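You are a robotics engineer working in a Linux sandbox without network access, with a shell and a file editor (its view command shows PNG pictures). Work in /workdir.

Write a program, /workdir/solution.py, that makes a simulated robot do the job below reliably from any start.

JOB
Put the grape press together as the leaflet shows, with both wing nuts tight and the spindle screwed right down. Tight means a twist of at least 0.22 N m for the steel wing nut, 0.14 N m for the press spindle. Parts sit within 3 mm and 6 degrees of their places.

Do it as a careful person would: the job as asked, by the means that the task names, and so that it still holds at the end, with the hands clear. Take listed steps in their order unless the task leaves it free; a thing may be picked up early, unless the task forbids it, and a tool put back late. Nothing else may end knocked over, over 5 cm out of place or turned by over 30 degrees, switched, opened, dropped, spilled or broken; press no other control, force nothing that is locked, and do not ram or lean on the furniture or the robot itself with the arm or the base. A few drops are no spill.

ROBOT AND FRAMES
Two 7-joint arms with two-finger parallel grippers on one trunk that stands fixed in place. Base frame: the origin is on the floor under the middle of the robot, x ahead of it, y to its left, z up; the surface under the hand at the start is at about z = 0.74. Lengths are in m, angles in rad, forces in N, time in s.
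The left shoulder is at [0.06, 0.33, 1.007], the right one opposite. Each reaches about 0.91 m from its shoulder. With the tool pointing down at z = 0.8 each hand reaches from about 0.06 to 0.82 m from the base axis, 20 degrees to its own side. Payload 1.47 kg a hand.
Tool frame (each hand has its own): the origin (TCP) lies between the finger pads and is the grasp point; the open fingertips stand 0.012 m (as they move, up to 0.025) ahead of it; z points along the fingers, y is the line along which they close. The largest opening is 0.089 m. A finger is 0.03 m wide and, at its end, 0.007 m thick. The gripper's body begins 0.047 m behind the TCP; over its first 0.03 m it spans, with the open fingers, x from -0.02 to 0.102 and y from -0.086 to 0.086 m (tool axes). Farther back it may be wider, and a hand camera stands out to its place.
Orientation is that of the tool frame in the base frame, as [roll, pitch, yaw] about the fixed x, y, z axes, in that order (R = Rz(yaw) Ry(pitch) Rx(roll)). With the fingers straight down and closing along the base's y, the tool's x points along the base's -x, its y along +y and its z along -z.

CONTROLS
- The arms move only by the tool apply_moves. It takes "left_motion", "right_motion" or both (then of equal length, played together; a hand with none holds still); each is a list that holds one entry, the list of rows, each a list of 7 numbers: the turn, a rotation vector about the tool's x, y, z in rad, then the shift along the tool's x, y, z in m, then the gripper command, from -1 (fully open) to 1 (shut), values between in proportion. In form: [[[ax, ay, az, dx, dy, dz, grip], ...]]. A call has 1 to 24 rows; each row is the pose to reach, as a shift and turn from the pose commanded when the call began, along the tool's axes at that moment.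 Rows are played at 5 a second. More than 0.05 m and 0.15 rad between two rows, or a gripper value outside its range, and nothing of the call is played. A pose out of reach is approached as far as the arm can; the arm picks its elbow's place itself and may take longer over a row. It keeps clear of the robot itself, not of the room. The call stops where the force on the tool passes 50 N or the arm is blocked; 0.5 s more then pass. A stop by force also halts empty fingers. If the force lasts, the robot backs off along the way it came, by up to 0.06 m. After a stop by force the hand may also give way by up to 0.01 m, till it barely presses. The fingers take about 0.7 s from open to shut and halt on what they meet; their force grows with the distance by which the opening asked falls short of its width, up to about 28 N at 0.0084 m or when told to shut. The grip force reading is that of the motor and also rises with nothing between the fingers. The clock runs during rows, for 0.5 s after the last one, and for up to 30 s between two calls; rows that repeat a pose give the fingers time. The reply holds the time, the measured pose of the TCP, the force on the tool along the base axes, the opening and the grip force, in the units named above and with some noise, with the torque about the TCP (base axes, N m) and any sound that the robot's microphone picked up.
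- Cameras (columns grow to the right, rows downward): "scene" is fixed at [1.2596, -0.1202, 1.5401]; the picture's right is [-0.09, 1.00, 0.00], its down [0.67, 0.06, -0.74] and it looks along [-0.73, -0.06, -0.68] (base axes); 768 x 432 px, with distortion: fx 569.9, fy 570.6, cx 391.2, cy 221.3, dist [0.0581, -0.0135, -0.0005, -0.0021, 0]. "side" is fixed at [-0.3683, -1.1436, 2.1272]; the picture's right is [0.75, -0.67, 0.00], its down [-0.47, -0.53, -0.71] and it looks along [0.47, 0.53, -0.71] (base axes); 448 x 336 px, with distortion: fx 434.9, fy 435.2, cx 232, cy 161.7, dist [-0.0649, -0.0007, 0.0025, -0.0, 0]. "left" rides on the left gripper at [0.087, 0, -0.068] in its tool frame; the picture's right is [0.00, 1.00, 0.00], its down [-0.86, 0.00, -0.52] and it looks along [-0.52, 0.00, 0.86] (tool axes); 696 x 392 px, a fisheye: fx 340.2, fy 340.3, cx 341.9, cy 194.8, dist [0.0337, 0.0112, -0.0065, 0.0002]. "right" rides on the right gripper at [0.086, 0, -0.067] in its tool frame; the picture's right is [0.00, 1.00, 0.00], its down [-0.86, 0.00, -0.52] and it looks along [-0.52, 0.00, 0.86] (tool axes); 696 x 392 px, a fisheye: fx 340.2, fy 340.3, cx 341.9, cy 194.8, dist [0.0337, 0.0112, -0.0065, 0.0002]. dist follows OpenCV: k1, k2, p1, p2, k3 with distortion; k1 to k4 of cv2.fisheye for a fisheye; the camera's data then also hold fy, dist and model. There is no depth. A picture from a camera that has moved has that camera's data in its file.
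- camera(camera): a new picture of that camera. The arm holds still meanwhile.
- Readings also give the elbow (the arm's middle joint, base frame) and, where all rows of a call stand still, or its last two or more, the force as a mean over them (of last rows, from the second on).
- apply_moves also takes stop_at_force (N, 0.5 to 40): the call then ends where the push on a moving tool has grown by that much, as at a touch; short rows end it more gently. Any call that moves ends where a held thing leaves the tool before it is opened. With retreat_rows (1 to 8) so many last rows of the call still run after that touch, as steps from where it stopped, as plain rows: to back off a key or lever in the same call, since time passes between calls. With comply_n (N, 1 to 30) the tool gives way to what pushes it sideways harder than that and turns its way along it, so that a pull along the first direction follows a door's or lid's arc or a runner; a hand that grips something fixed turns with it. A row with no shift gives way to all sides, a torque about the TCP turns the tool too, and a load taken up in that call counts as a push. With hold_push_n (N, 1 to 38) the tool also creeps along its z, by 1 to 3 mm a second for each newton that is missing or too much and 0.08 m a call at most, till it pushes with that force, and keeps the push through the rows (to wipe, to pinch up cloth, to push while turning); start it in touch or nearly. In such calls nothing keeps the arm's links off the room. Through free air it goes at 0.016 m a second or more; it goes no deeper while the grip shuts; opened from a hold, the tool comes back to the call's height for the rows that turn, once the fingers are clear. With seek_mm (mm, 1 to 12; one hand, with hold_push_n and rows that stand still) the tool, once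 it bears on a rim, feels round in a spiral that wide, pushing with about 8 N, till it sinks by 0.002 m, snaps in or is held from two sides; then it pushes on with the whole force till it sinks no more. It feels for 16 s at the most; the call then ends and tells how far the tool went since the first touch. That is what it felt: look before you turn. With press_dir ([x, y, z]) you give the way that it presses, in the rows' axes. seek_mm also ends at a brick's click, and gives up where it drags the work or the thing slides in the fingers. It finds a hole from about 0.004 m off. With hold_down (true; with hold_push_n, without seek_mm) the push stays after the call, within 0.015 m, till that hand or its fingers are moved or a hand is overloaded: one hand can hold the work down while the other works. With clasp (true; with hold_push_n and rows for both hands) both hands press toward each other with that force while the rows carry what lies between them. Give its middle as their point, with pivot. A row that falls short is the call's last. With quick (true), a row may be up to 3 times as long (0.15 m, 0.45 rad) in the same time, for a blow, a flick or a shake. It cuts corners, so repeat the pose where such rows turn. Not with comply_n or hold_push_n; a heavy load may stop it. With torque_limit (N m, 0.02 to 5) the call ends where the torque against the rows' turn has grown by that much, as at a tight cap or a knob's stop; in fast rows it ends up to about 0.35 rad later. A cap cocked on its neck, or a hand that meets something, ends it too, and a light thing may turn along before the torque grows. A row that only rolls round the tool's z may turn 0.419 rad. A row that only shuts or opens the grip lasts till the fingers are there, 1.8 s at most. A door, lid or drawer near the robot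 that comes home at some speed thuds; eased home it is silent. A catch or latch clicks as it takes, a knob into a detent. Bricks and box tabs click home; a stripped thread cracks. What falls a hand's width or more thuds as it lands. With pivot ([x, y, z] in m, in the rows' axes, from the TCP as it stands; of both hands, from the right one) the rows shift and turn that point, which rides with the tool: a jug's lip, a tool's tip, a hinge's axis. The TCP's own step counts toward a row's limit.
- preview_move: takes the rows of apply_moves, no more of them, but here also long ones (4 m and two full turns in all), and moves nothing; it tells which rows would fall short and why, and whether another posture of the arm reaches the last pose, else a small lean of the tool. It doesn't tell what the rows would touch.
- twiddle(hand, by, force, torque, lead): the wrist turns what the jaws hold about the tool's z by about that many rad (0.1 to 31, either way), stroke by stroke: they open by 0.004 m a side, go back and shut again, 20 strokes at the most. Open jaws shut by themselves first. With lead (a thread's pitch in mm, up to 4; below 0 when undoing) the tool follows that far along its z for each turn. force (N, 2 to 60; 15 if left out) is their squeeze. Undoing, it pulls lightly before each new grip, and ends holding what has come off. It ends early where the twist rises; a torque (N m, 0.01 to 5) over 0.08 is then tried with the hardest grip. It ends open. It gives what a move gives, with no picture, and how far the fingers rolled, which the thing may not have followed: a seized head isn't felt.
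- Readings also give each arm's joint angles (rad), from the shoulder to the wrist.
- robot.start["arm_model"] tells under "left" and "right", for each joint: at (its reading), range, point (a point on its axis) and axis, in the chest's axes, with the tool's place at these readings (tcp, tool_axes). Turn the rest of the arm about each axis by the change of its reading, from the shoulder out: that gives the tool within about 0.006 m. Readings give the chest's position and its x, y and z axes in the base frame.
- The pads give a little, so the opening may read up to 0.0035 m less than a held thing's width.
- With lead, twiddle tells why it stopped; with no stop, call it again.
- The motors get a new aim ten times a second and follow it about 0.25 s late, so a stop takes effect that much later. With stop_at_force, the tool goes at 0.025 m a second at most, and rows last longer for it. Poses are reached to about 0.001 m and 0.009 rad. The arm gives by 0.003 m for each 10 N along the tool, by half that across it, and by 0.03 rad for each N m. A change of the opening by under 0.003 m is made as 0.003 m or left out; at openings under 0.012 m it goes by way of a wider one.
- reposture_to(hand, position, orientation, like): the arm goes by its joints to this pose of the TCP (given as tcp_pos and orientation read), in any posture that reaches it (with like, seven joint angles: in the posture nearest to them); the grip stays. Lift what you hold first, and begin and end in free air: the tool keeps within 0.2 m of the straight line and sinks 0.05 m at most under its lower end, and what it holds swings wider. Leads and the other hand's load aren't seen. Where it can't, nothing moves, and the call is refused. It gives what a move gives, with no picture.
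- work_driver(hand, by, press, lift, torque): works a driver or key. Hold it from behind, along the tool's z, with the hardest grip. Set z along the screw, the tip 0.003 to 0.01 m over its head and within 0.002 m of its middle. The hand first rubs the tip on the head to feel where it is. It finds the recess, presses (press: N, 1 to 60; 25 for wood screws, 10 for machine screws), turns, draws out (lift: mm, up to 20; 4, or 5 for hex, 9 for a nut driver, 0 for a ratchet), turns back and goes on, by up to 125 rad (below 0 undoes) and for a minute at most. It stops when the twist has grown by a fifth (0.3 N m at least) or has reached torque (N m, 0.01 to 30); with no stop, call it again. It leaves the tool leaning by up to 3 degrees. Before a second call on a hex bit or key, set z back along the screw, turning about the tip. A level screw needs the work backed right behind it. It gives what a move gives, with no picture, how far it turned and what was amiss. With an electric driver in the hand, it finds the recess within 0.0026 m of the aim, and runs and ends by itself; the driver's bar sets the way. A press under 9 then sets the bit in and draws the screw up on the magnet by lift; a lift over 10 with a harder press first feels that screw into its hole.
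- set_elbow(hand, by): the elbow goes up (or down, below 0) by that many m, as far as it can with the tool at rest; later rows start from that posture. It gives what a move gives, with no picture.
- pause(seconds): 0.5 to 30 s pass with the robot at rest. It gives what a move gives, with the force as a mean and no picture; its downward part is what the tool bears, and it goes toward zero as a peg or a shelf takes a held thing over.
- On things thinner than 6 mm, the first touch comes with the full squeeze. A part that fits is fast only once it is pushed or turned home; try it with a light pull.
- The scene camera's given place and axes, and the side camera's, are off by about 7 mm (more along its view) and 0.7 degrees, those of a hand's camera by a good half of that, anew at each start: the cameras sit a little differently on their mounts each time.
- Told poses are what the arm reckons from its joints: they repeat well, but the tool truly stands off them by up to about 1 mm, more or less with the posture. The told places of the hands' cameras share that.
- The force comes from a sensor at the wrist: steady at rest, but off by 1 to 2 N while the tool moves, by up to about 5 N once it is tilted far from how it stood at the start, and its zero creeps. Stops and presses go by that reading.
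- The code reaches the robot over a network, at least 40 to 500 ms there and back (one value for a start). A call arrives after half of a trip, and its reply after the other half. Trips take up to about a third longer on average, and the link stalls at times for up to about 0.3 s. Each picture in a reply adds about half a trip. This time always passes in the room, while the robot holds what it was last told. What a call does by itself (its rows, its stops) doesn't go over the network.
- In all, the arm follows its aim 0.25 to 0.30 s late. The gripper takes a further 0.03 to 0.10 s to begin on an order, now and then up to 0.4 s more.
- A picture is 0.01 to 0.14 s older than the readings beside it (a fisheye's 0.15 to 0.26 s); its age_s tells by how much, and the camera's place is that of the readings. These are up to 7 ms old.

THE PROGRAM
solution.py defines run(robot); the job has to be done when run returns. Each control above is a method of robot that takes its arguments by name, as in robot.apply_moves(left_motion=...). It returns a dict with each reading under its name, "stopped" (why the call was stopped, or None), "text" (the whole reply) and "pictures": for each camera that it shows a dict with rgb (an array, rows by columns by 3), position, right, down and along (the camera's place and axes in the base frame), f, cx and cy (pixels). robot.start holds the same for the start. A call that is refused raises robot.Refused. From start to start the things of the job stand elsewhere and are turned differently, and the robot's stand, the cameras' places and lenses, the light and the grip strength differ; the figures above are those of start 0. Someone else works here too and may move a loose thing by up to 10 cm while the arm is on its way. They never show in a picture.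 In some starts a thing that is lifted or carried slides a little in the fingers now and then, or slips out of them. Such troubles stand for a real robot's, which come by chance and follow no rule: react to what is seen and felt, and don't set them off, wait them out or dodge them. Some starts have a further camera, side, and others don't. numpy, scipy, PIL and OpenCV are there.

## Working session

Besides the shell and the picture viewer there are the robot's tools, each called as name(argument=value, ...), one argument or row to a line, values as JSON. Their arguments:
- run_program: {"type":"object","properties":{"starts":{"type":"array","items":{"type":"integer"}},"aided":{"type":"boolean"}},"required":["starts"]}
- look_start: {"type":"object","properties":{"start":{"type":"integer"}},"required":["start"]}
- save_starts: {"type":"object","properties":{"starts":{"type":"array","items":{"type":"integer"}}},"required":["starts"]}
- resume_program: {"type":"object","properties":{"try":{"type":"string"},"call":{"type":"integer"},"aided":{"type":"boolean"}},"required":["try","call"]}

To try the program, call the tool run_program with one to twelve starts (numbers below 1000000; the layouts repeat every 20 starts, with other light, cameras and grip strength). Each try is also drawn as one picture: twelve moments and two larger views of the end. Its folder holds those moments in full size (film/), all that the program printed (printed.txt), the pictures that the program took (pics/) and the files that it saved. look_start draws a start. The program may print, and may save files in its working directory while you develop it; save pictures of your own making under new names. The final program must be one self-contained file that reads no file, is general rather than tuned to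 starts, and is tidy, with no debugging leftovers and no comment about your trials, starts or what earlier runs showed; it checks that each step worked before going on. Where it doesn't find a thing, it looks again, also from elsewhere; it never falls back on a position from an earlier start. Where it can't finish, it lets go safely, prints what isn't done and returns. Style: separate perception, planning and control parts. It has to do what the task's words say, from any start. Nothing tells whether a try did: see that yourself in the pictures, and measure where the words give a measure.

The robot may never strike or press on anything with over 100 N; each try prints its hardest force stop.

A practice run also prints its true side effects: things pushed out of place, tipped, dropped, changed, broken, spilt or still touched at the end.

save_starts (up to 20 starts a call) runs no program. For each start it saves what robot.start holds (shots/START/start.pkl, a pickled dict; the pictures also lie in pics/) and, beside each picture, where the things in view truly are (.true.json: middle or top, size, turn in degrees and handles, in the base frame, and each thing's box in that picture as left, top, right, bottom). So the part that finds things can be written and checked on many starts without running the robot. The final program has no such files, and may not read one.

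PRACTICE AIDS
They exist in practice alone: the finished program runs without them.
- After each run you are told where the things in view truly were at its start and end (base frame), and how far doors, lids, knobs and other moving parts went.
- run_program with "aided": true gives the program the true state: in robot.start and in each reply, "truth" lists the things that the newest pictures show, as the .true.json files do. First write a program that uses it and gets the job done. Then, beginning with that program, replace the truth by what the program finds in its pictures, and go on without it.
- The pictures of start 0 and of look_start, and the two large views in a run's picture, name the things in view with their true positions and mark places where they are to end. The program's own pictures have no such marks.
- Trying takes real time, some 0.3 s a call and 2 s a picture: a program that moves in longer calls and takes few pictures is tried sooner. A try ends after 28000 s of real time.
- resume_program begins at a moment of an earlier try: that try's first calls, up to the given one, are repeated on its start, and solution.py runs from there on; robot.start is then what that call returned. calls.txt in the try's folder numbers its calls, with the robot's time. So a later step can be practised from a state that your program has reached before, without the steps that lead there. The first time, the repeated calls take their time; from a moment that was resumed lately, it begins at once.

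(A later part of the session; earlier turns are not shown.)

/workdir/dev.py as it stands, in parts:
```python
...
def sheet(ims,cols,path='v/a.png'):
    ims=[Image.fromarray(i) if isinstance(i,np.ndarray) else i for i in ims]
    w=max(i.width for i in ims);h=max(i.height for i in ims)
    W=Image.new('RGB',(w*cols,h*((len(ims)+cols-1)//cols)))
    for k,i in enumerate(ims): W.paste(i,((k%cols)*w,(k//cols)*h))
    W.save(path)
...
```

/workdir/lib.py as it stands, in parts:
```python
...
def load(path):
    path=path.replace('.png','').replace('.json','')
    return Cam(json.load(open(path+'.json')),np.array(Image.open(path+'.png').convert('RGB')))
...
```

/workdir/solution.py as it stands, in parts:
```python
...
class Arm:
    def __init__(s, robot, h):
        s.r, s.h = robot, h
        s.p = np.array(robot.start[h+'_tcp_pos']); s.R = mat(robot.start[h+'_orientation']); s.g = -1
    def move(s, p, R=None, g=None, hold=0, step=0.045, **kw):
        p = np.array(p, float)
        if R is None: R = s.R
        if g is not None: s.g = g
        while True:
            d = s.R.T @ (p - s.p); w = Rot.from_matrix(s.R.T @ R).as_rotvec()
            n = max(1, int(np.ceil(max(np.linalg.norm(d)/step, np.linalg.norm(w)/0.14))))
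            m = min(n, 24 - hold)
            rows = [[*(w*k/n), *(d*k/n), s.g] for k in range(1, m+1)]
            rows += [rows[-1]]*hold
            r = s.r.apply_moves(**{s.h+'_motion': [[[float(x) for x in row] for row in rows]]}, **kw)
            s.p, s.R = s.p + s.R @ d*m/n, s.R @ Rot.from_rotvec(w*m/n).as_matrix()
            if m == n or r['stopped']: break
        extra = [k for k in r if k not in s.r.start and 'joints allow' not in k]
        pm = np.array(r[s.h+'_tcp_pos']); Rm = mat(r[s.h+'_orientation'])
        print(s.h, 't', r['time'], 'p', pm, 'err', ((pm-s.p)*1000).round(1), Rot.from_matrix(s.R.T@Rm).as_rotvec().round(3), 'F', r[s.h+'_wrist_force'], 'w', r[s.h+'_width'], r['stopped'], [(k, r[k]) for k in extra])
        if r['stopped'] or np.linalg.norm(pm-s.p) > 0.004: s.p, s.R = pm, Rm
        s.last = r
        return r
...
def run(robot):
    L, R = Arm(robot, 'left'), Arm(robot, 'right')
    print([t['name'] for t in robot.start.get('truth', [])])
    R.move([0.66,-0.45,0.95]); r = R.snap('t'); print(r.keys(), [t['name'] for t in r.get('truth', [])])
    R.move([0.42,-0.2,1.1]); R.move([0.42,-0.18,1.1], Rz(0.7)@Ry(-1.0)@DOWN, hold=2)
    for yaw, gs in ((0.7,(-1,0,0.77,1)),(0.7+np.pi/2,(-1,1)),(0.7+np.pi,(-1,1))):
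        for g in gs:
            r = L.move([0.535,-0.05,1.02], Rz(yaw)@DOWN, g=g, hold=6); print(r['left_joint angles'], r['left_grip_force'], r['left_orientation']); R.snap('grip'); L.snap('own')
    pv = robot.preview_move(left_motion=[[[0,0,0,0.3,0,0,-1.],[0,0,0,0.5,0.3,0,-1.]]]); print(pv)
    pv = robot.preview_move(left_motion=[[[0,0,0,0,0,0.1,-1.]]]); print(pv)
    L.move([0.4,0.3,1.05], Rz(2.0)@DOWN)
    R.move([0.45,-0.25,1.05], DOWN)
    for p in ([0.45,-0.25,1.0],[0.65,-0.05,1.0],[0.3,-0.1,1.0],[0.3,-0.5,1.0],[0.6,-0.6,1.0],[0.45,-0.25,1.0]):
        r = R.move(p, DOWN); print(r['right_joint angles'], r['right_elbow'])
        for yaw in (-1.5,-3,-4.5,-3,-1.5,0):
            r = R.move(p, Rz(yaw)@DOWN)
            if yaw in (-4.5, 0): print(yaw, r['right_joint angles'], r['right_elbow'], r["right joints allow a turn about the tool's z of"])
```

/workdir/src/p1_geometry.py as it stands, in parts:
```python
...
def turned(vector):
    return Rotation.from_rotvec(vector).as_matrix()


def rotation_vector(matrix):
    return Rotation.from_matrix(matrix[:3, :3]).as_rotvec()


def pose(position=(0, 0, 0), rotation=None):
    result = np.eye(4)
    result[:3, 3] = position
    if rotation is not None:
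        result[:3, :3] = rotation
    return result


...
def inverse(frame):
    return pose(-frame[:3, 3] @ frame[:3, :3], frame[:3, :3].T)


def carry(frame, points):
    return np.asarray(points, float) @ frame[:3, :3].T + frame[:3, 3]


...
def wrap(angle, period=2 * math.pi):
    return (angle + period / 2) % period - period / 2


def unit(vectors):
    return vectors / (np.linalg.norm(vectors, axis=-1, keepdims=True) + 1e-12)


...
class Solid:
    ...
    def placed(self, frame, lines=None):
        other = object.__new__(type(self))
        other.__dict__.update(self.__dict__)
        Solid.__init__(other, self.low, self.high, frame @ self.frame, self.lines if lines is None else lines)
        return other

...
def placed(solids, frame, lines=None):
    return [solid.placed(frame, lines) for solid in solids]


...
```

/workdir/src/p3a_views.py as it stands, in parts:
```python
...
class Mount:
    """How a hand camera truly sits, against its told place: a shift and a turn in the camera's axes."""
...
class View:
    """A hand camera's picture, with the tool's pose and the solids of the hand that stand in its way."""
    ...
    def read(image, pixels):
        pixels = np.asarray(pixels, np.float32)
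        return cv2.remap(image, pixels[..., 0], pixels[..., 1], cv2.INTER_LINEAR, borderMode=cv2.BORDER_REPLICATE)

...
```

View /workdir/v/a.png

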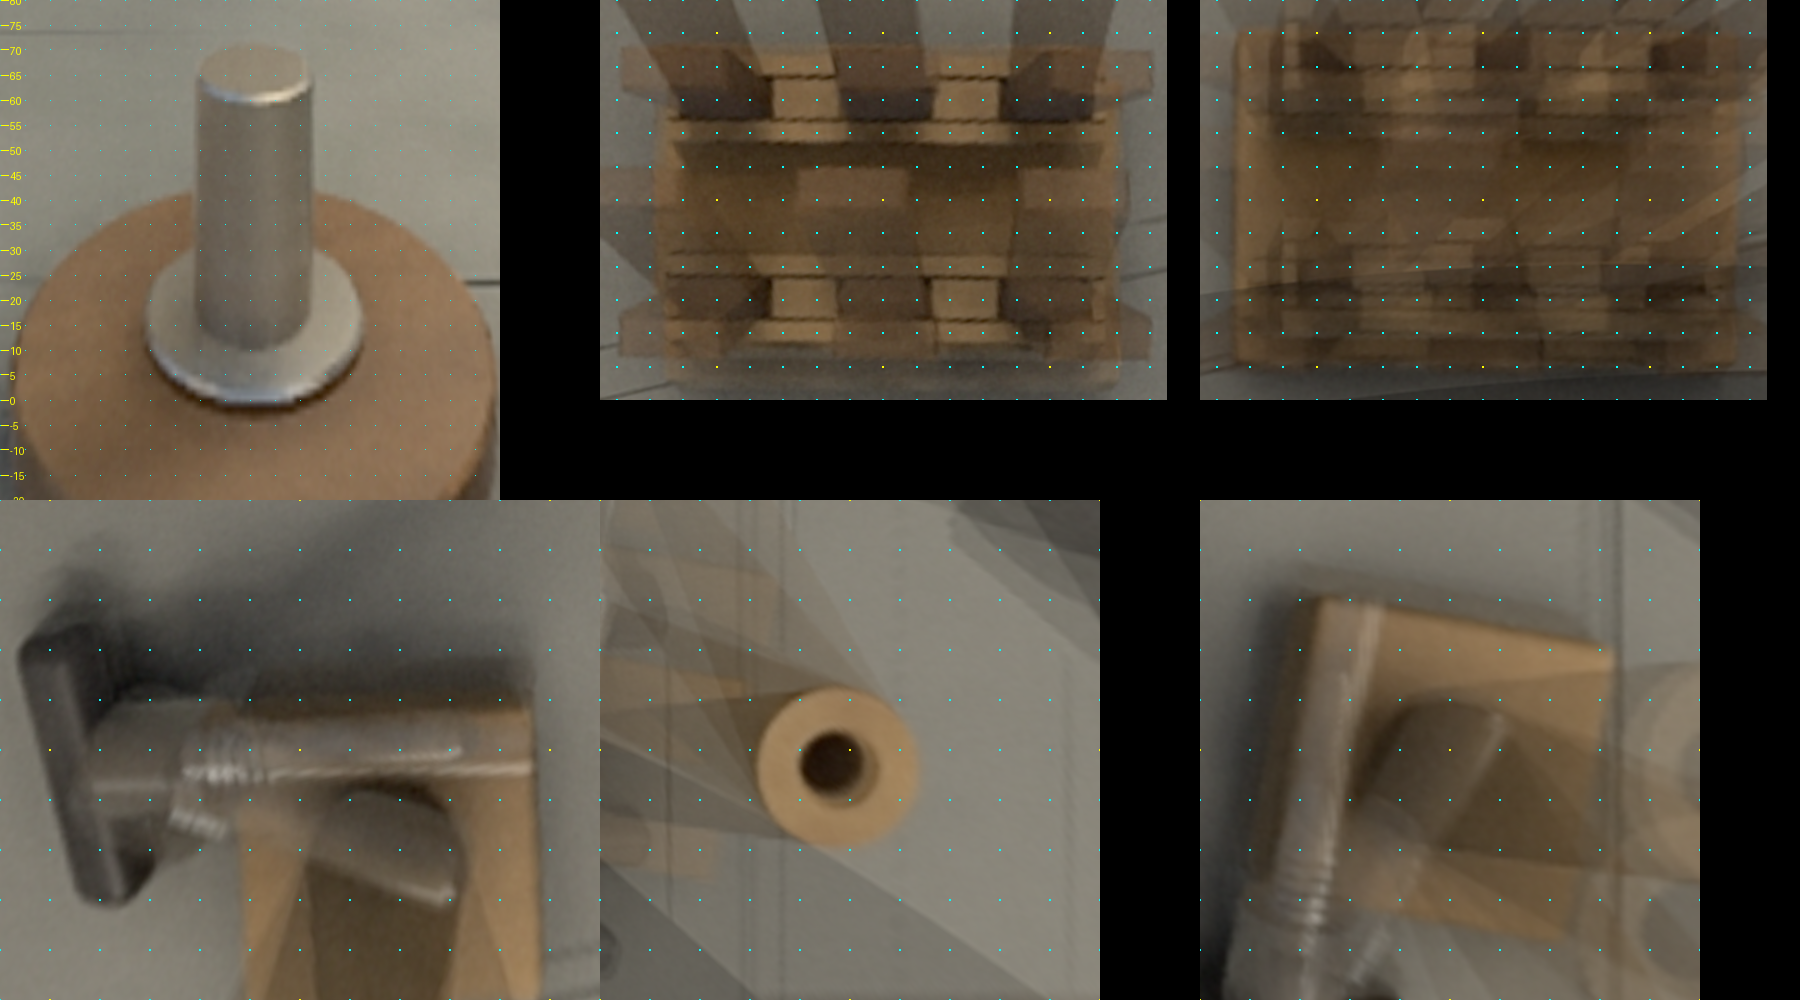

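```bash
cd /workdir
cat > src/p4a_kinematics.py <<'EOF'


# ======================================================================================================================
# Planning: what the arms reach
# ======================================================================================================================

def facing(position, heading, lean=0.0):
    """A tool pose with the fingers down and the camera looking along heading; lean swings the fingers that way."""
    return pose(position, turned(Z * heading) @ turned(-Y * lean) @ np.diag([-1.0, 1.0, -1.0]))


def heading_of(tool):
    return math.atan2(-tool[0, 1], tool[1, 1])


class Kinematics:
    """An arm's joints, from the model that the robot gives."""

    def __init__(self, model, chest):
        self.at = np.array(model["at"], float)
        self.range = np.array(model["range"], float)
        self.points = carry(chest, model["point"])
        self.axes = unit(np.array(model["axis"], float) @ chest[:3, :3].T)
        self.tool = chest @ pose(model["tcp"], np.array(model["tool_axes"], float).T)
        self.shoulder = self.points[0]
        self.sense = float(np.sign(self.axes[0, 2]))

    def forward(self, joints):
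        """The tool's pose, and each joint's point and axis."""
        frame, points, axes = np.eye(4), np.zeros((7, 3)), np.zeros((7, 3))
        for index, rotation in enumerate(Rotation.from_rotvec(self.axes * (joints - self.at)[:, None]).as_matrix()):
            point = self.points[index]
            points[index], axes[index] = carry(frame, point), frame[:3, :3] @ self.axes[index]
            frame = frame @ pose(point - rotation @ point, rotation)
        return frame @ self.tool, points, axes

    def solve(self, tool):
        """Joint angles that reach the pose with the elbow up, or None."""
        out = tool[:3, 3] - 0.25 * tool[:3, 2] - self.shoulder
        joints = np.array([self.sense * math.atan2(out[1], out[0]), 0.1, 0, 1.7, 0, 1.4, 0])
        start = self.forward(joints)[0]
        joints[6] = self.sense * wrap(heading_of(start) - heading_of(tool))
        free = [0, 1, 3, 4, 5, 6]
        for _ in range(25):
            frame, points, axes = self.forward(joints)
            miss = np.r_[tool[:3, 3] - frame[:3, 3], 0.3 * rotation_vector(tool[:3, :3] @ frame[:3, :3].T)]
            if np.linalg.norm(miss) < 3e-4:
                joints[6] = wrap(joints[6])
                return joints
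            slopes = np.c_[np.cross(axes, frame[:3, 3] - points), 0.3 * axes][free].T
            step = slopes.T @ np.linalg.solve(slopes @ slopes.T + 1e-4 * np.eye(6), miss)
            joints[free] += step * min(1.0, 0.6 / np.abs(step).max())
        return None
EOF
cat > t4.py <<'EOF'
from dev import *
d=pickle.load(open('shots/0/start.pkl','rb'))
chest=pose(d['chest position'],np.array(d['chest axes']).T)
for h in ('left','right'):
    K=Kinematics(d['arm_model'][h],chest); s=1 if h=='left' else -1
    print(h,K.forward(np.array([0.496,-0.058,0.045,1.997,0.002,1.204,-2.602]))[0][:3])
    for p,hd,l in (((0.45,0.093,1.005),0,0),((0.6,0.33,0.85),math.pi,0),((0.76,0.33,0.85),math.pi,0),((0.78,0.33,0.85),math.pi,0),((0.785,0.33,0.85),math.pi,0),((0.3,0.33,0.78),1.5,0),((0.55,0.2,0.78),0.3,0.9),((0.55,0.2,0.78),1.5,0.9),((0.5,0.2,0.78),3,0.9),((0.55,0.2,0.95),3,-0.6),((0.2,0.33,0.78),3,0)):
        t=time.time(); q=K.solve(facing((p[0],p[1]*s,p[2]),hd*s,l)); print(p,hd,l,q,round(time.time()-t,4))
print(K.forward(np.array([2.124, -1.527, -0.934, 2.079, -1.176, 2.089, -1.96]))[0][:3])
EOF
python3 t4.py
```

```text
left [[-1.      0.0008 -0.0009  0.4527]
 [ 0.0008  1.      0.0014  0.0936]
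 [ 0.0009  0.0014 -1.      1.0046]]
(0.45, 0.093, 1.005) 0 0 [ 0.546  -0.0663  0.      2.0054 -0.      1.2023 -2.5954] 0.0011
(0.6, 0.33, 0.85) 3.141592653589793 0 [-0.0002  0.3665  0.      1.9157 -0.0001  0.8594  0.    ] 0.0008
(0.76, 0.33, 0.85) 3.141592653589793 0 [-0.0001  0.991   0.      0.8786 -0.0002  1.2718  0.    ] 0.0009
(0.78, 0.33, 0.85) 3.141592653589793 0 None 0.0039
(0.785, 0.33, 0.85) 3.141592653589793 0 None 0.0039
(0.3, 0.33, 0.78) 1.5 0 [ 0.0002 -0.3727  0.      3.0534  0.0002  0.4607 -1.6414] 0.0008
(0.55, 0.2, 0.78) 0.3 0.9 [ 0.3986  0.348   0.      2.3609 -2.0838  0.6167 -0.4852] 0.0013
(0.55, 0.2, 0.78) 1.5 0.9 [ 0.5749  0.7328  0.      1.6948 -0.7802  1.347  -0.6285] 0.0008
(0.5, 0.2, 0.78) 3 0.9 [0.2411 1.0073 0.     1.1543 0.0817 1.8765 0.0868] 0.0008
(0.55, 0.2, 0.95) 3 -0.6 [ 0.2415 -0.1353  0.      2.5017 -0.3095  0.1861  0.3873] 0.0008
(0.2, 0.33, 0.78) 3 0 [ 0.0001 -1.3312  0.      3.4156  0.0001  1.0575 -0.1414] 0.001
right [[-1.     -0.0005 -0.0008  0.4527]
 [-0.0005  1.     -0.0014 -0.0936]
 [ 0.0008 -0.0014 -1.      1.0046]]
(0.45, 0.093, 1.005) 0 0 [ 0.5459 -0.0663  0.      2.0054  0.0001  1.2024 -2.5959] 0.0005
(0.6, 0.33, 0.85) 3.141592653589793 0 [ 0.      0.3668  0.      1.9151  0.0001  0.8597 -0.0002] 0.0006
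(0.76, 0.33, 0.85) 3.141592653589793 0 [ 0.      0.991   0.      0.8788  0.0001  1.2717 -0.0001] 0.0007
(0.78, 0.33, 0.85) 3.141592653589793 0 None 0.0035
(0.785, 0.33, 0.85) 3.141592653589793 0 None 0.005
(0.3, 0.33, 0.78) 1.5 0 [-0.0001 -0.3719  0.      3.0527  0.0002  0.4609 -1.6419] 0.0008
(0.55, 0.2, 0.78) 0.3 0.9 [ 0.3983  0.3482  0.      2.3604 -2.0843  0.6163 -0.4852] 0.0014
(0.55, 0.2, 0.78) 1.5 0.9 [ 0.5749  0.7325  0.      1.6952 -0.7803  1.3467 -0.6286] 0.0009
(0.5, 0.2, 0.78) 3 0.9 [0.2412 1.0069 0.     1.1548 0.0817 1.8765 0.0866] 0.0009
(0.55, 0.2, 0.95) 3 -0.6 [ 0.2418 -0.1348  0.      2.5011 -0.3086  0.1862  0.3863] 0.0009
(0.2, 0.33, 0.78) 3 0 [-0.0004 -1.3288  0.      3.4147 -0.      1.0561 -0.1421] 0.0009
[[-1.     -0.0024 -0.0053  0.4501]
 [-0.0024  1.      0.0051 -0.2501]
 [ 0.0053  0.0051 -1.      1.0003]]
```

```bash
cd /workdir; cat > src/p2_models.py <<'EOF'


# ======================================================================================================================
# Models: the hand, and the things of the job (in metres; each thing stands on z = 0 of its own frame)
# ======================================================================================================================

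TABLE = 0.74
FULL_OPENING = 0.0888


def fingertip(opening):
    """How far the fingertips stand ahead of the TCP: the fingers swing on links."""
    return -0.03 + math.sqrt(0.055 ** 2 - (opening / 2 - 0.0089) ** 2)


def pad_solids(opening):
    tip, half = fingertip(opening), opening / 2
    return [box(0.015, (side * half, side * (half + 0.007)), (tip - 0.04, tip)) for side in (1, -1)]


def finger_screens(opening):
    """What the fingers hide from the hand's own camera, with a margin."""
    tip, half = fingertip(opening), opening / 2
    return [box(0.03, 0.06, (-0.16, -0.045))] + [solid for side in (1, -1) for solid in (
        box(0.016, (side * (half - 0.0006), side * (half + 0.008)), (tip - 0.04, tip + 0.001)),
        box(0.013, (side * half, side * (half + 0.015)), (tip - 0.04, tip - 0.008)),
        box(0.018, (side * (half - 0.001), side * (half + 0.021)), (-0.06, tip - 0.034)),
        box(0.012, (side * half, side * (half + 0.047)), (-0.08, tip - 0.05)))]
EOF
cat > src/p5a_arm.py <<'EOF'


# ======================================================================================================================
# Control: moving an arm
# ======================================================================================================================

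class Trouble(Exception):
    """A step did not go as planned."""


def between(start, end, stride=0.04, twist=0.13):
    """Poses along the straight way from start (left out) to end."""
    offset, rotation = end[:3, 3] - start[:3, 3], rotation_vector(inverse(start) @ end)
    count = max(1, math.ceil(max(np.linalg.norm(offset) / stride, np.linalg.norm(rotation) / twist)))
    return [pose(start[:3, 3] + offset * share, start[:3, :3] @ turned(rotation * share))
            for share in np.arange(1, count + 1) / count]


class Arm:
    """One arm with its hand and camera. aim is the commanded pose of the tool, tool the measured one."""

    def __init__(self, robot, side):
        start = robot.start
        self.robot, self.side = robot, side
        self.kinematics = Kinematics(start["arm_model"][side], pose(start["chest position"], np.array(start["chest axes"]).T))
        self.mount = Mount()
        self.grip = -1.0
        self.note(start)
        self.aim = self.tool

    def note(self, reply):
        side = self.side
        self.tool = pose(reply[side + "_tcp_pos"], Rotation.from_euler("xyz", reply[side + "_orientation"]).as_matrix())
        self.joints = np.array(reply[side + "_joint angles"], float)
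        self.opening = float(reply[side + "_width"])
        self.force = np.array(reply.get(side + "_mean force", reply[side + "_wrist_force"]), float)
        self.torque = np.array(reply[side + "_ft_torque"], float)
        self.stopped = reply["stopped"]
        self.short = any(key.startswith(side + " hand out of reach") for key in reply)
        self.reply = reply

    def play(self, poses, **options):
        """Runs the tool through the poses. Tells whether it got to the end."""
        poses = list(poses)
        while poses:
            rows, back = [], inverse(self.aim)
            for step in (back @ entry for entry in poses[:24]):
                rotation = rotation_vector(step)
                if rows and np.linalg.norm(rotation) > 2.9:
                    break
                rows.append([float(value) for value in (*rotation, *step[:3, 3], self.grip)])
            self.note(self.robot.apply_moves(**{self.side + "_motion": [rows]}, **options))
            if self.stopped or self.short:
                self.aim = self.tool
                return False
            self.aim, poses = poses[len(rows) - 1], poses[len(rows):]
        return True

    def set_opening(self, opening):
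        self.grip = float(np.clip(1 - 2 * opening / FULL_OPENING, -1, 1))
        self.play([self.aim] * 2)

    def reposture(self, goal):
        """Goes to the pose by the joints, into the posture with the elbow up."""
        joints = self.kinematics.solve(goal)
        self.note(self.robot.reposture_to(hand=self.side, position=[float(value) for value in goal[:3, 3]], like=joints.tolist(),
                                          orientation=Rotation.from_matrix(goal[:3, :3]).as_euler("xyz").tolist()))
        self.aim = self.tool

    def swing(self, goal):
        """Poses on the way to goal, turning whichever way round the wrist allows."""
        start, sense = self.aim, self.kinematics.sense
        out = [frame[:2, 3] - 0.25 * frame[:2, 2] - self.kinematics.shoulder[:2] for frame in (start, goal)]
        wrist = [wrap(heading_of(frame) - math.atan2(way[1], way[0]) - math.pi) for frame, way in zip((start, goal), out)]
        wrist[0] = -sense * self.joints[6] + wrap(wrist[0] + sense * self.joints[6])
        yaw = wrist[1] - wrist[0] + wrap(math.atan2(out[1][1], out[1][0]) - math.atan2(out[0][1], out[0][0]))
        rest = rotation_vector(start[:3, :3].T @ turned(-Z * yaw) @ goal[:3, :3])
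        offset = goal[:3, 3] - start[:3, 3]
        count = max(1, math.ceil(max(np.linalg.norm(offset) / 0.045, (abs(yaw) + np.linalg.norm(rest)) / 0.145)))
        return [pose(start[:3, 3] + offset * share, turned(Z * yaw * share) @ start[:3, :3] @ turned(rest * share))
                for share in np.arange(1, count + 1) / count]

    def look(self):
        return self.view(self.robot.camera(camera=self.side)["pictures"][self.side])

    def view(self, picture):
        return View(picture, self.mount, self.tool, placed(finger_screens(self.opening), self.tool))
EOF
cat > devtail.py <<'EOF'


# ---- dev only ----
import pickle as _pickle, time as _time
class Logged:
    def __init__(s, robot):
        s.r = robot; s.Refused = robot.Refused; s.start = robot.start; s.f = open('log.pkl', 'wb'); s.n = 0; s.t0 = _time.time(); s.dump('start', {}, robot.start)
    def dump(s, name, kw, rep):
        rep = dict(rep); rep.pop('truth', None)
        rep['pictures'] = {c: {k: v for k, v in p.items() if k != 'rgb'} for c, p in rep.get('pictures', {}).items()}
        rep['real'] = _time.time() - s.t0
        _pickle.dump((name, kw, rep), s.f); s.f.flush()
    def __getattr__(s, name):
        def call(**kw):
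            s.n += 1
            try: rep = getattr(s.r, name)(**kw)
            except s.Refused as e:
                s.dump(name, kw, {'refused': str(e)}); print('REFUSED', name, e); raise
            s.dump(name, kw, rep)
            odd = {k: v for k, v in rep.items() if k not in s.start and not any(w in k for w in ('joints allow', 'mean force', 'stops so far', 'taken', 'truth', 'every row'))}
            if odd or rep.get('stopped'): print('  [%d] %s %s %s' % (s.n, name, rep.get('stopped') or '', odd or ''))
            return rep
        return call
EOF
cat > build.py <<'EOF'
import glob,sys
s=''.join(open(f).read() for f in sorted(glob.glob('src/p*.py')))
if len(sys.argv)>1:
    s+=open('devtail.py').read()
    if sys.argv[1]=='dev': s+='\n_run = run\ndef run(robot):\n    _run(Logged(robot))\n'
    else: s+='\n'+open(sys.argv[1]).read()
open('solution.py','w').write(s); print(len(s.splitlines()),'lines')
EOF
cat > e1.py <<'EOF'
def run(robot):
    robot = Logged(robot)
    np.set_printoptions(precision=3, suppress=True, linewidth=160)
    arms = {s: Arm(robot, s) for s in ('left', 'right')}
    def go(a, g):
        ok = a.play(a.swing(g) + [g]); print(a.side, ok, a.tool[:3,3], a.joints, a.kinematics.solve(g), a.reply['time'])
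    for s, a in arms.items():
        m = 1 if s == 'left' else -1
        g = facing((0.42, m*0.5, 1.06), m*math.pi/2)
        a.reposture(g); print(a.tool[:3,3], a.joints, a.reply['time'])
    for s, a in arms.items():
        m = 1 if s == 'left' else -1
        ys = (0.42, 0.26, 0.1) if s == 'left' else (0.6, 0.42, 0.24)
        for y in ys: go(a, facing((0.55, m*y, 1.0), m*math.pi/2, -0.2)); a.look()
        go(a, facing((0.6, m*ys[2], 1.0), math.pi, 0.0)); a.look()
        for y in ys[::-1]: go(a, facing((0.55, m*(y-0.02), 1.0), -m*math.pi/2, -0.1)); a.look()
        go(a, facing((0.55, m*ys[1], 1.0), -m*0.7, 0.0)); a.look()
        go(a, facing((0.42, m*0.5, 1.06), -m*math.pi/2))
    print('real', _time.time() - robot.t0)
EOF
python3 build.py e1.py
```

```text
568 lines
```

run_program(
  starts=[1,8],
)

```text
start 1: the program ran to its end; ended at 60 s after 36 calls; force stops 0; side effects: none; picture: runs/007_start1/film.png
truly, at the start (base frame, m): oak stave middle [0.551, 0.211, 0.796], turned -89.0 degrees; oak stave middle [0.552, 0.163, 0.796], turned -89.0 degrees; oak stave middle [0.553, 0.115, 0.796], turned -89.0 degrees; oak stave middle [0.611, 0.212, 0.796], turned -89.0 degrees; oak stave middle [0.612, 0.164, 0.796], turned -89.0 degrees; oak stave middle [0.613, 0.116, 0.796], turned -89.0 degrees; oak stave middle [0.542, -0.339, 0.796], turned -88.0 degrees; oak stave middle [0.544, -0.387, 0.796], turned -88.0 degrees; oak stave middle [0.545, -0.435, 0.796], turned -88.0 degrees; oak stave middle [0.602, -0.337, 0.796], turned -88.0 degrees; oak stave middle [0.603, -0.384, 0.796], turned -88.0 degrees; oak stave middle [0.605, -0.432, 0.796], turned -88.0 degrees; pressing plate middle [0.706, 0.339, 0.773],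 turned 159.0 degrees; basket hoop middle [0.728, 0.133, 0.748], turned 96.0 degrees; press yoke middle [0.474, -0.021, 0.751], turned 85.0 degrees; brass collar middle [0.817, -0.309, 0.755], turned 26.0 degrees
truly, at the end (base frame, m): oak stave middle [0.551, 0.211, 0.796], turned -89.0 degrees; oak stave middle [0.552, 0.163, 0.796], turned -89.0 degrees; oak stave middle [0.553, 0.115, 0.796], turned -89.0 degrees; oak stave middle [0.611, 0.212, 0.796], turned -89.0 degrees; oak stave middle [0.612, 0.164, 0.796], turned -89.0 degrees; oak stave middle [0.613, 0.116, 0.796], turned -89.0 degrees; oak stave middle [0.542, -0.339, 0.796], turned -88.0 degrees; oak stave middle [0.544, -0.387, 0.796], turned -88.0 degrees; oak stave middle [0.545, -0.435, 0.796], turned -88.0 degrees; oak stave middle [0.602, -0.337, 0.796], turned -88.0 degrees; oak stave middle [0.603, -0.384, 0.796], turned -88.0 degrees; oak stave middle [0.605, -0.432, 0.796], turned -88.0 degrees; pressing plate middle [0.706, 0.339, 0.773], turned 159.0 degrees; basket hoop middle [0.728, 0.133, 0.748], turned 96.0 degrees; press yoke middle [0.474, -0.021, 0.751], turned 85.0 degrees; brass collar middle [0.817, -0.309, 0.755], turned 26.0 degrees
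.36  -2.011] 8.9
left True [0.55 0.42 1.  ] [-0.3    0.117  0.033  1.805  0.201  1.281 -1.904] [-0.268  0.113  0.     1.81   0.202  1.278 -1.903] 11.0
left True [0.55  0.26  1.001] [-0.12   0.054  0.178  1.894  0.209  1.192 -1.592] [ 0.055  0.052  0.     1.898  0.216  1.188 -1.596] 13.5
left True [0.551 0.101 1.001] [ 0.07   0.171  0.318  1.772  0.15   1.138 -1.25 ] [ 0.366  0.162  0.     1.775  0.206  1.14  -1.284] 15.9
left True [0.601 0.101 1.001] [ 0.286  0.4    0.143  1.422 -0.051  1.328  0.433] [0.402 0.388 0.    1.438 0.    1.315 0.403] 20.1
left True [0.551 0.081 1.001] [ 0.522  0.297 -0.021  1.557 -0.079  1.337  2.096] [ 0.508  0.294  0.     1.564 -0.09   1.333  2.102] 24.0
left True [0.551 0.241 1.001] [ 0.347  0.096 -0.133  1.829 -0.084  1.243  1.817] [ 0.225  0.092  0.     1.835 -0.103  1.239  1.83 ] 26.4
left True [0.55  0.401 1.   ] [ 0.166  0.063 -0.276  1.88  -0.084  1.196  1.496] [-0.099  0.056  0.     1.885 -0.107  1.193  1.512] 28.8
left True [0.55 0.26 1.  ] [ 0.309  0.066 -0.175  1.866  0.017  1.213  2.569] [0.142 0.064 0.    1.87  0.    1.207 2.584] 31.7
left True [0.419 0.501 1.06 ] [ 0.108 -0.311 -0.475  2.051 -0.134  1.374  1.251] [-0.442 -0.275  0.     2.059  0.     1.358  1.13 ] 34.6
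right True [ 0.55 -0.6   1.  ] [-0.51   0.382 -0.084  1.436  0.199  1.436 -2.199] [-0.574  0.382  0.     1.437  0.169  1.434 -2.177] 36.6
right True [ 0.549 -0.42   1.   ] [-0.302  0.11   0.037  1.815  0.195  1.272 -1.902] [-0.267  0.114  0.     1.81   0.201  1.277 -1.903] 38.9
right True [ 0.55 -0.24  1.  ] [-0.099  0.056  0.202  1.897  0.202  1.175 -1.548] [ 0.096  0.057  0.     1.894  0.216  1.179 -1.556] 41.4
right True [ 0.6   -0.24   0.999] [ 0.042  0.248  0.141  1.639 -0.038  1.26   0.192] [0.166 0.244 0.    1.64  0.    1.257 0.165] 45.5
right True [ 0.55 -0.22  1.  ] [ 0.197  0.11   0.07   1.812 -0.11   1.25   1.869] [ 0.264  0.109  0.     1.813 -0.102  1.247  1.868] 49.5
right True [ 0.549 -0.401  0.999] [-0.003  0.056 -0.101  1.887 -0.099  1.192  1.499] [-0.098  0.056  0.     1.885 -0.107  1.193  1.512] 51.8
right True [ 0.55  -0.581  1.   ] [-0.211  0.225 -0.253  1.686 -0.037  1.194  1.121] [-0.436  0.218  0.     1.688 -0.097  1.195  1.169] 54.3
right True [ 0.55 -0.42  1.  ] [ 0.005  0.075 -0.192  1.857  0.01   1.21   2.248] [-0.181  0.076  0.     1.857  0.     1.209  2.26 ] 57.2
right True [ 0.42 -0.5   1.06] [-0.065 -0.295 -0.323  2.059 -0.096  1.361  1.211] [-0.441 -0.275  0.     2.059 -0.     1.358  1.13 ] 60.1
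real 52.17236351966858

start 8: the program ran to its end; ended at 59 s after 36 calls; force stops 0; side effects: none; picture: runs/007_start8/film.png
truly, at the start (base frame, m): oak stave middle [0.341, 0.125, 0.796], turned -94.0 degrees; oak stave middle [0.338, 0.077, 0.796], turned -94.0 degrees; oak stave middle [0.334, 0.029, 0.796], turned -94.0 degrees; oak stave middle [0.401, 0.121, 0.796], turned -94.0 degrees; oak stave middle [0.398, 0.073, 0.796], turned -94.0 degrees; oak stave middle [0.394, 0.025, 0.796], turned -94.0 degrees; oak stave middle [0.361, -0.346, 0.796], turned -88.0 degrees; oak stave middle [0.362, -0.394, 0.796], turned -88.0 degrees; oak stave middle [0.364, -0.442, 0.796], turned -88.0 degrees; oak stave middle [0.421, -0.344, 0.796], turned -88.0 degrees; oak stave middle [0.422, -0.392, 0.796], turned -88.0 degrees; oak stave middle [0.424, -0.44, 0.796], turned -88.0 degrees; pressing plate middle [0.434, 0.31, 0.773], turned -131.0 degrees; basket hoop middle [0.527, 0.078, 0.748], turned -102.0 degrees; press yoke middle [0.282, -0.196, 0.751], turned -91.0 degrees; brass collar middle [0.476, -0.41, 0.755], turned 172.0 degrees
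truly, at the end (base frame, m): oak stave middle [0.341, 0.125, 0.796], turned -94.0 degrees; oak stave middle [0.338, 0.077, 0.796], turned -94.0 degrees; oak stave middle [0.334, 0.029, 0.796], turned -94.0 degrees; oak stave middle [0.401, 0.121, 0.796], turned -94.0 degrees; oak stave middle [0.398, 0.073, 0.796], turned -94.0 degrees; oak stave middle [0.394, 0.025, 0.796], turned -94.0 degrees; oak stave middle [0.361, -0.346, 0.796], turned -88.0 degrees; oak stave middle [0.362, -0.394, 0.796], turned -88.0 degrees; oak stave middle [0.364, -0.442, 0.796], turned -88.0 degrees; oak stave middle [0.421, -0.344, 0.796], turned -88.0 degrees; oak stave middle [0.422, -0.392, 0.796], turned -88.0 degrees; oak stave middle [0.424, -0.44, 0.796], turned -88.0 degrees; pressing plate middle [0.434, 0.31, 0.773], turned -131.0 degrees; basket hoop middle [0.527, 0.078, 0.748], turned -102.0 degrees; press yoke middle [0.282, -0.196, 0.751], turned -91.0 degrees; brass collar middle [0.476, -0.41, 0.755], turned 172.0 degrees
 -2.014] 5.3
left True [0.55  0.419 1.   ] [-0.335  0.117  0.072  1.805  0.195  1.281 -1.901] [-0.268  0.114  0.     1.808  0.201  1.278 -1.903] 7.4
left True [0.549 0.259 1.001] [-0.155  0.052  0.215  1.897  0.206  1.19  -1.59 ] [ 0.055  0.053  0.     1.897  0.215  1.189 -1.596] 9.9
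left True [0.549 0.099 1.001] [ 0.04   0.169  0.354  1.777  0.143  1.134 -1.243] [ 0.366  0.162  0.     1.774  0.206  1.141 -1.285] 12.5
left True [0.598 0.099 1.001] [ 0.265  0.384  0.18   1.449 -0.072  1.311  0.443] [0.402 0.389 0.    1.437 0.    1.316 0.402] 16.7
left True [0.549 0.08  1.001] [ 0.496  0.291  0.016  1.566 -0.094  1.335  2.103] [ 0.507  0.295  0.     1.563 -0.09   1.333  2.102] 20.7
left True [0.548 0.24  1.   ] [ 0.319  0.087 -0.098  1.838 -0.094  1.241  1.82 ] [ 0.224  0.092  0.     1.834 -0.103  1.24   1.83 ] 23.4
left True [0.55 0.4  1.  ] [ 0.138  0.058 -0.243  1.887 -0.093  1.192  1.494] [-0.099  0.056  0.     1.884 -0.107  1.193  1.511] 25.9
left True [0.549 0.259 1.   ] [ 0.279  0.063 -0.141  1.871  0.012  1.208  2.569] [0.141 0.065 0.    1.869 0.    1.208 2.583] 29.0
left True [0.42 0.5  1.06] [ 0.082 -0.307 -0.449  2.053 -0.131  1.37   1.244] [-0.442 -0.274  0.     2.057  0.     1.358  1.129] 32.1
right True [ 0.55 -0.6   1.  ] [-0.501  0.387 -0.093  1.429  0.199  1.443 -2.192] [-0.573  0.383  0.     1.436  0.169  1.434 -2.177] 34.1
right True [ 0.55  -0.419  1.   ] [-0.291  0.117  0.028  1.806  0.195  1.279 -1.892] [-0.267  0.114  0.     1.809  0.202  1.278 -1.902] 36.8
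right True [ 0.55  -0.239  0.999] [-0.089  0.063  0.192  1.888  0.201  1.182 -1.539] [ 0.097  0.057  0.     1.893  0.216  1.18  -1.555] 39.3
right True [ 0.601 -0.239  0.999] [ 0.054  0.251  0.127  1.634 -0.035  1.262  0.19 ] [0.166 0.245 0.    1.639 0.    1.258 0.166] 43.6
right True [ 0.55  -0.219  1.   ] [ 0.216  0.112  0.052  1.81  -0.112  1.251  1.878] [ 0.264  0.11   0.     1.812 -0.102  1.248  1.868] 47.7
right True [ 0.55  -0.4    0.999] [ 0.016  0.059 -0.115  1.881 -0.103  1.194  1.511] [-0.098  0.057  0.     1.884 -0.107  1.193  1.512] 50.3
right True [ 0.55 -0.58  1.  ] [-0.195  0.225 -0.267  1.689 -0.038  1.192  1.131] [-0.435  0.218  0.     1.687 -0.097  1.196  1.169] 52.9
right True [ 0.55 -0.42  1.  ] [ 0.019  0.082 -0.208  1.85   0.017  1.216  2.248] [-0.181  0.076  0.     1.856  0.     1.21   2.261] 55.9
right True [ 0.42  -0.499  1.06 ] [-0.051 -0.293 -0.333  2.058 -0.098  1.363  1.218] [-0.44  -0.275  0.     2.058  0.     1.358  1.131] 59.1
real 51.01067042350769
```

```bash
cd /workdir; ls runs/007_start1; cat >> dev.py <<'EOF'
def readlog(run):
    out=[]; f=open(f'{run}/log.pkl','rb')
    while True:
        try: out.append(pickle.load(f))
        except EOFError: break
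    files=sorted(glob.glob(f'{run}/pics/*.png'),key=lambda p:int(os.path.basename(p).split('_')[0]))
    by={}
    for p in files: by.setdefault(p.split('_')[-1][:-4],[]).append(p)
    for name,kw,rep in out:
        for c,p in rep.get('pictures',{}).items(): p['file']=by[c].pop(0) if by.get(c) else None
    return out
def logviews(run,mounts=None,sel=None):
    "list of (call index, side, View)"
    mounts=mounts or {'left':Mount(),'right':Mount()}; out=[]; last=None
    for i,(name,kw,rep) in enumerate(readlog(run)):
        if 'left_tcp_pos' in rep: last=rep
        for c,p in rep.get('pictures',{}).items():
            if c in mounts and (sel is None or i in sel):
                p=dict(p); p['rgb']=np.array(Image.open(p['file']).convert('RGB'))
                tool=pose(last[c+'_tcp_pos'],Rotation.from_euler('xyz',last[c+'_orientation']).as_matrix())
                v=View(p,mounts[c],tool,placed(finger_screens(last[c+'_width']),tool)); v.opening=last[c+'_width']; v.call=i; v.side=c; out.append(v)
    return out
EOF
python3 - <<'EOF'
from dev import *
vs=logviews('runs/007_start1')
print([(v.call,v.side) for v in vs])
for v in vs[:5]: print((inverse(v.tool)@v.told)[:3].ravel())
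sheet([Image.fromarray(v.rgb).resize((464,261)) for v in vs[2:]],4)
EOF
```

```text
calls.txt
film
film.png
log.pkl
pics
printed.txt
solution.py
[(0, 'right'), (0, 'left'), (4, 'left'), (6, 'left'), (8, 'left'), (10, 'left'), (12, 'left'), (14, 'left'), (16, 'left'), (18, 'left'), (21, 'right'), (23, 'right'), (25, 'right'), (27, 'right'), (29, 'right'), (31, 'right'), (33, 'right'), (35, 'right')]
[ 0.0007 -0.8552 -0.5183  0.0873  1.     -0.0006  0.0023  0.0003 -0.0022 -0.5183  0.8552 -0.0682]
[ 0.0017 -0.8555 -0.5177  0.0892  1.      0.0005  0.0023  0.0004 -0.0017 -0.5177  0.8555 -0.0664]
[ 0.0012 -0.8549 -0.5188  0.0882  1.      0.0013  0.0001  0.001   0.0006 -0.5188  0.8549 -0.0663]
[ 0.0008 -0.8549 -0.5189  0.0881  1.      0.0009  0.      0.0006  0.0005 -0.5189  0.8549 -0.0666]
[ 0.0012 -0.8548 -0.519   0.0888  1.      0.0013  0.0001  0.0003  0.0006 -0.519   0.8548 -0.0666]
```

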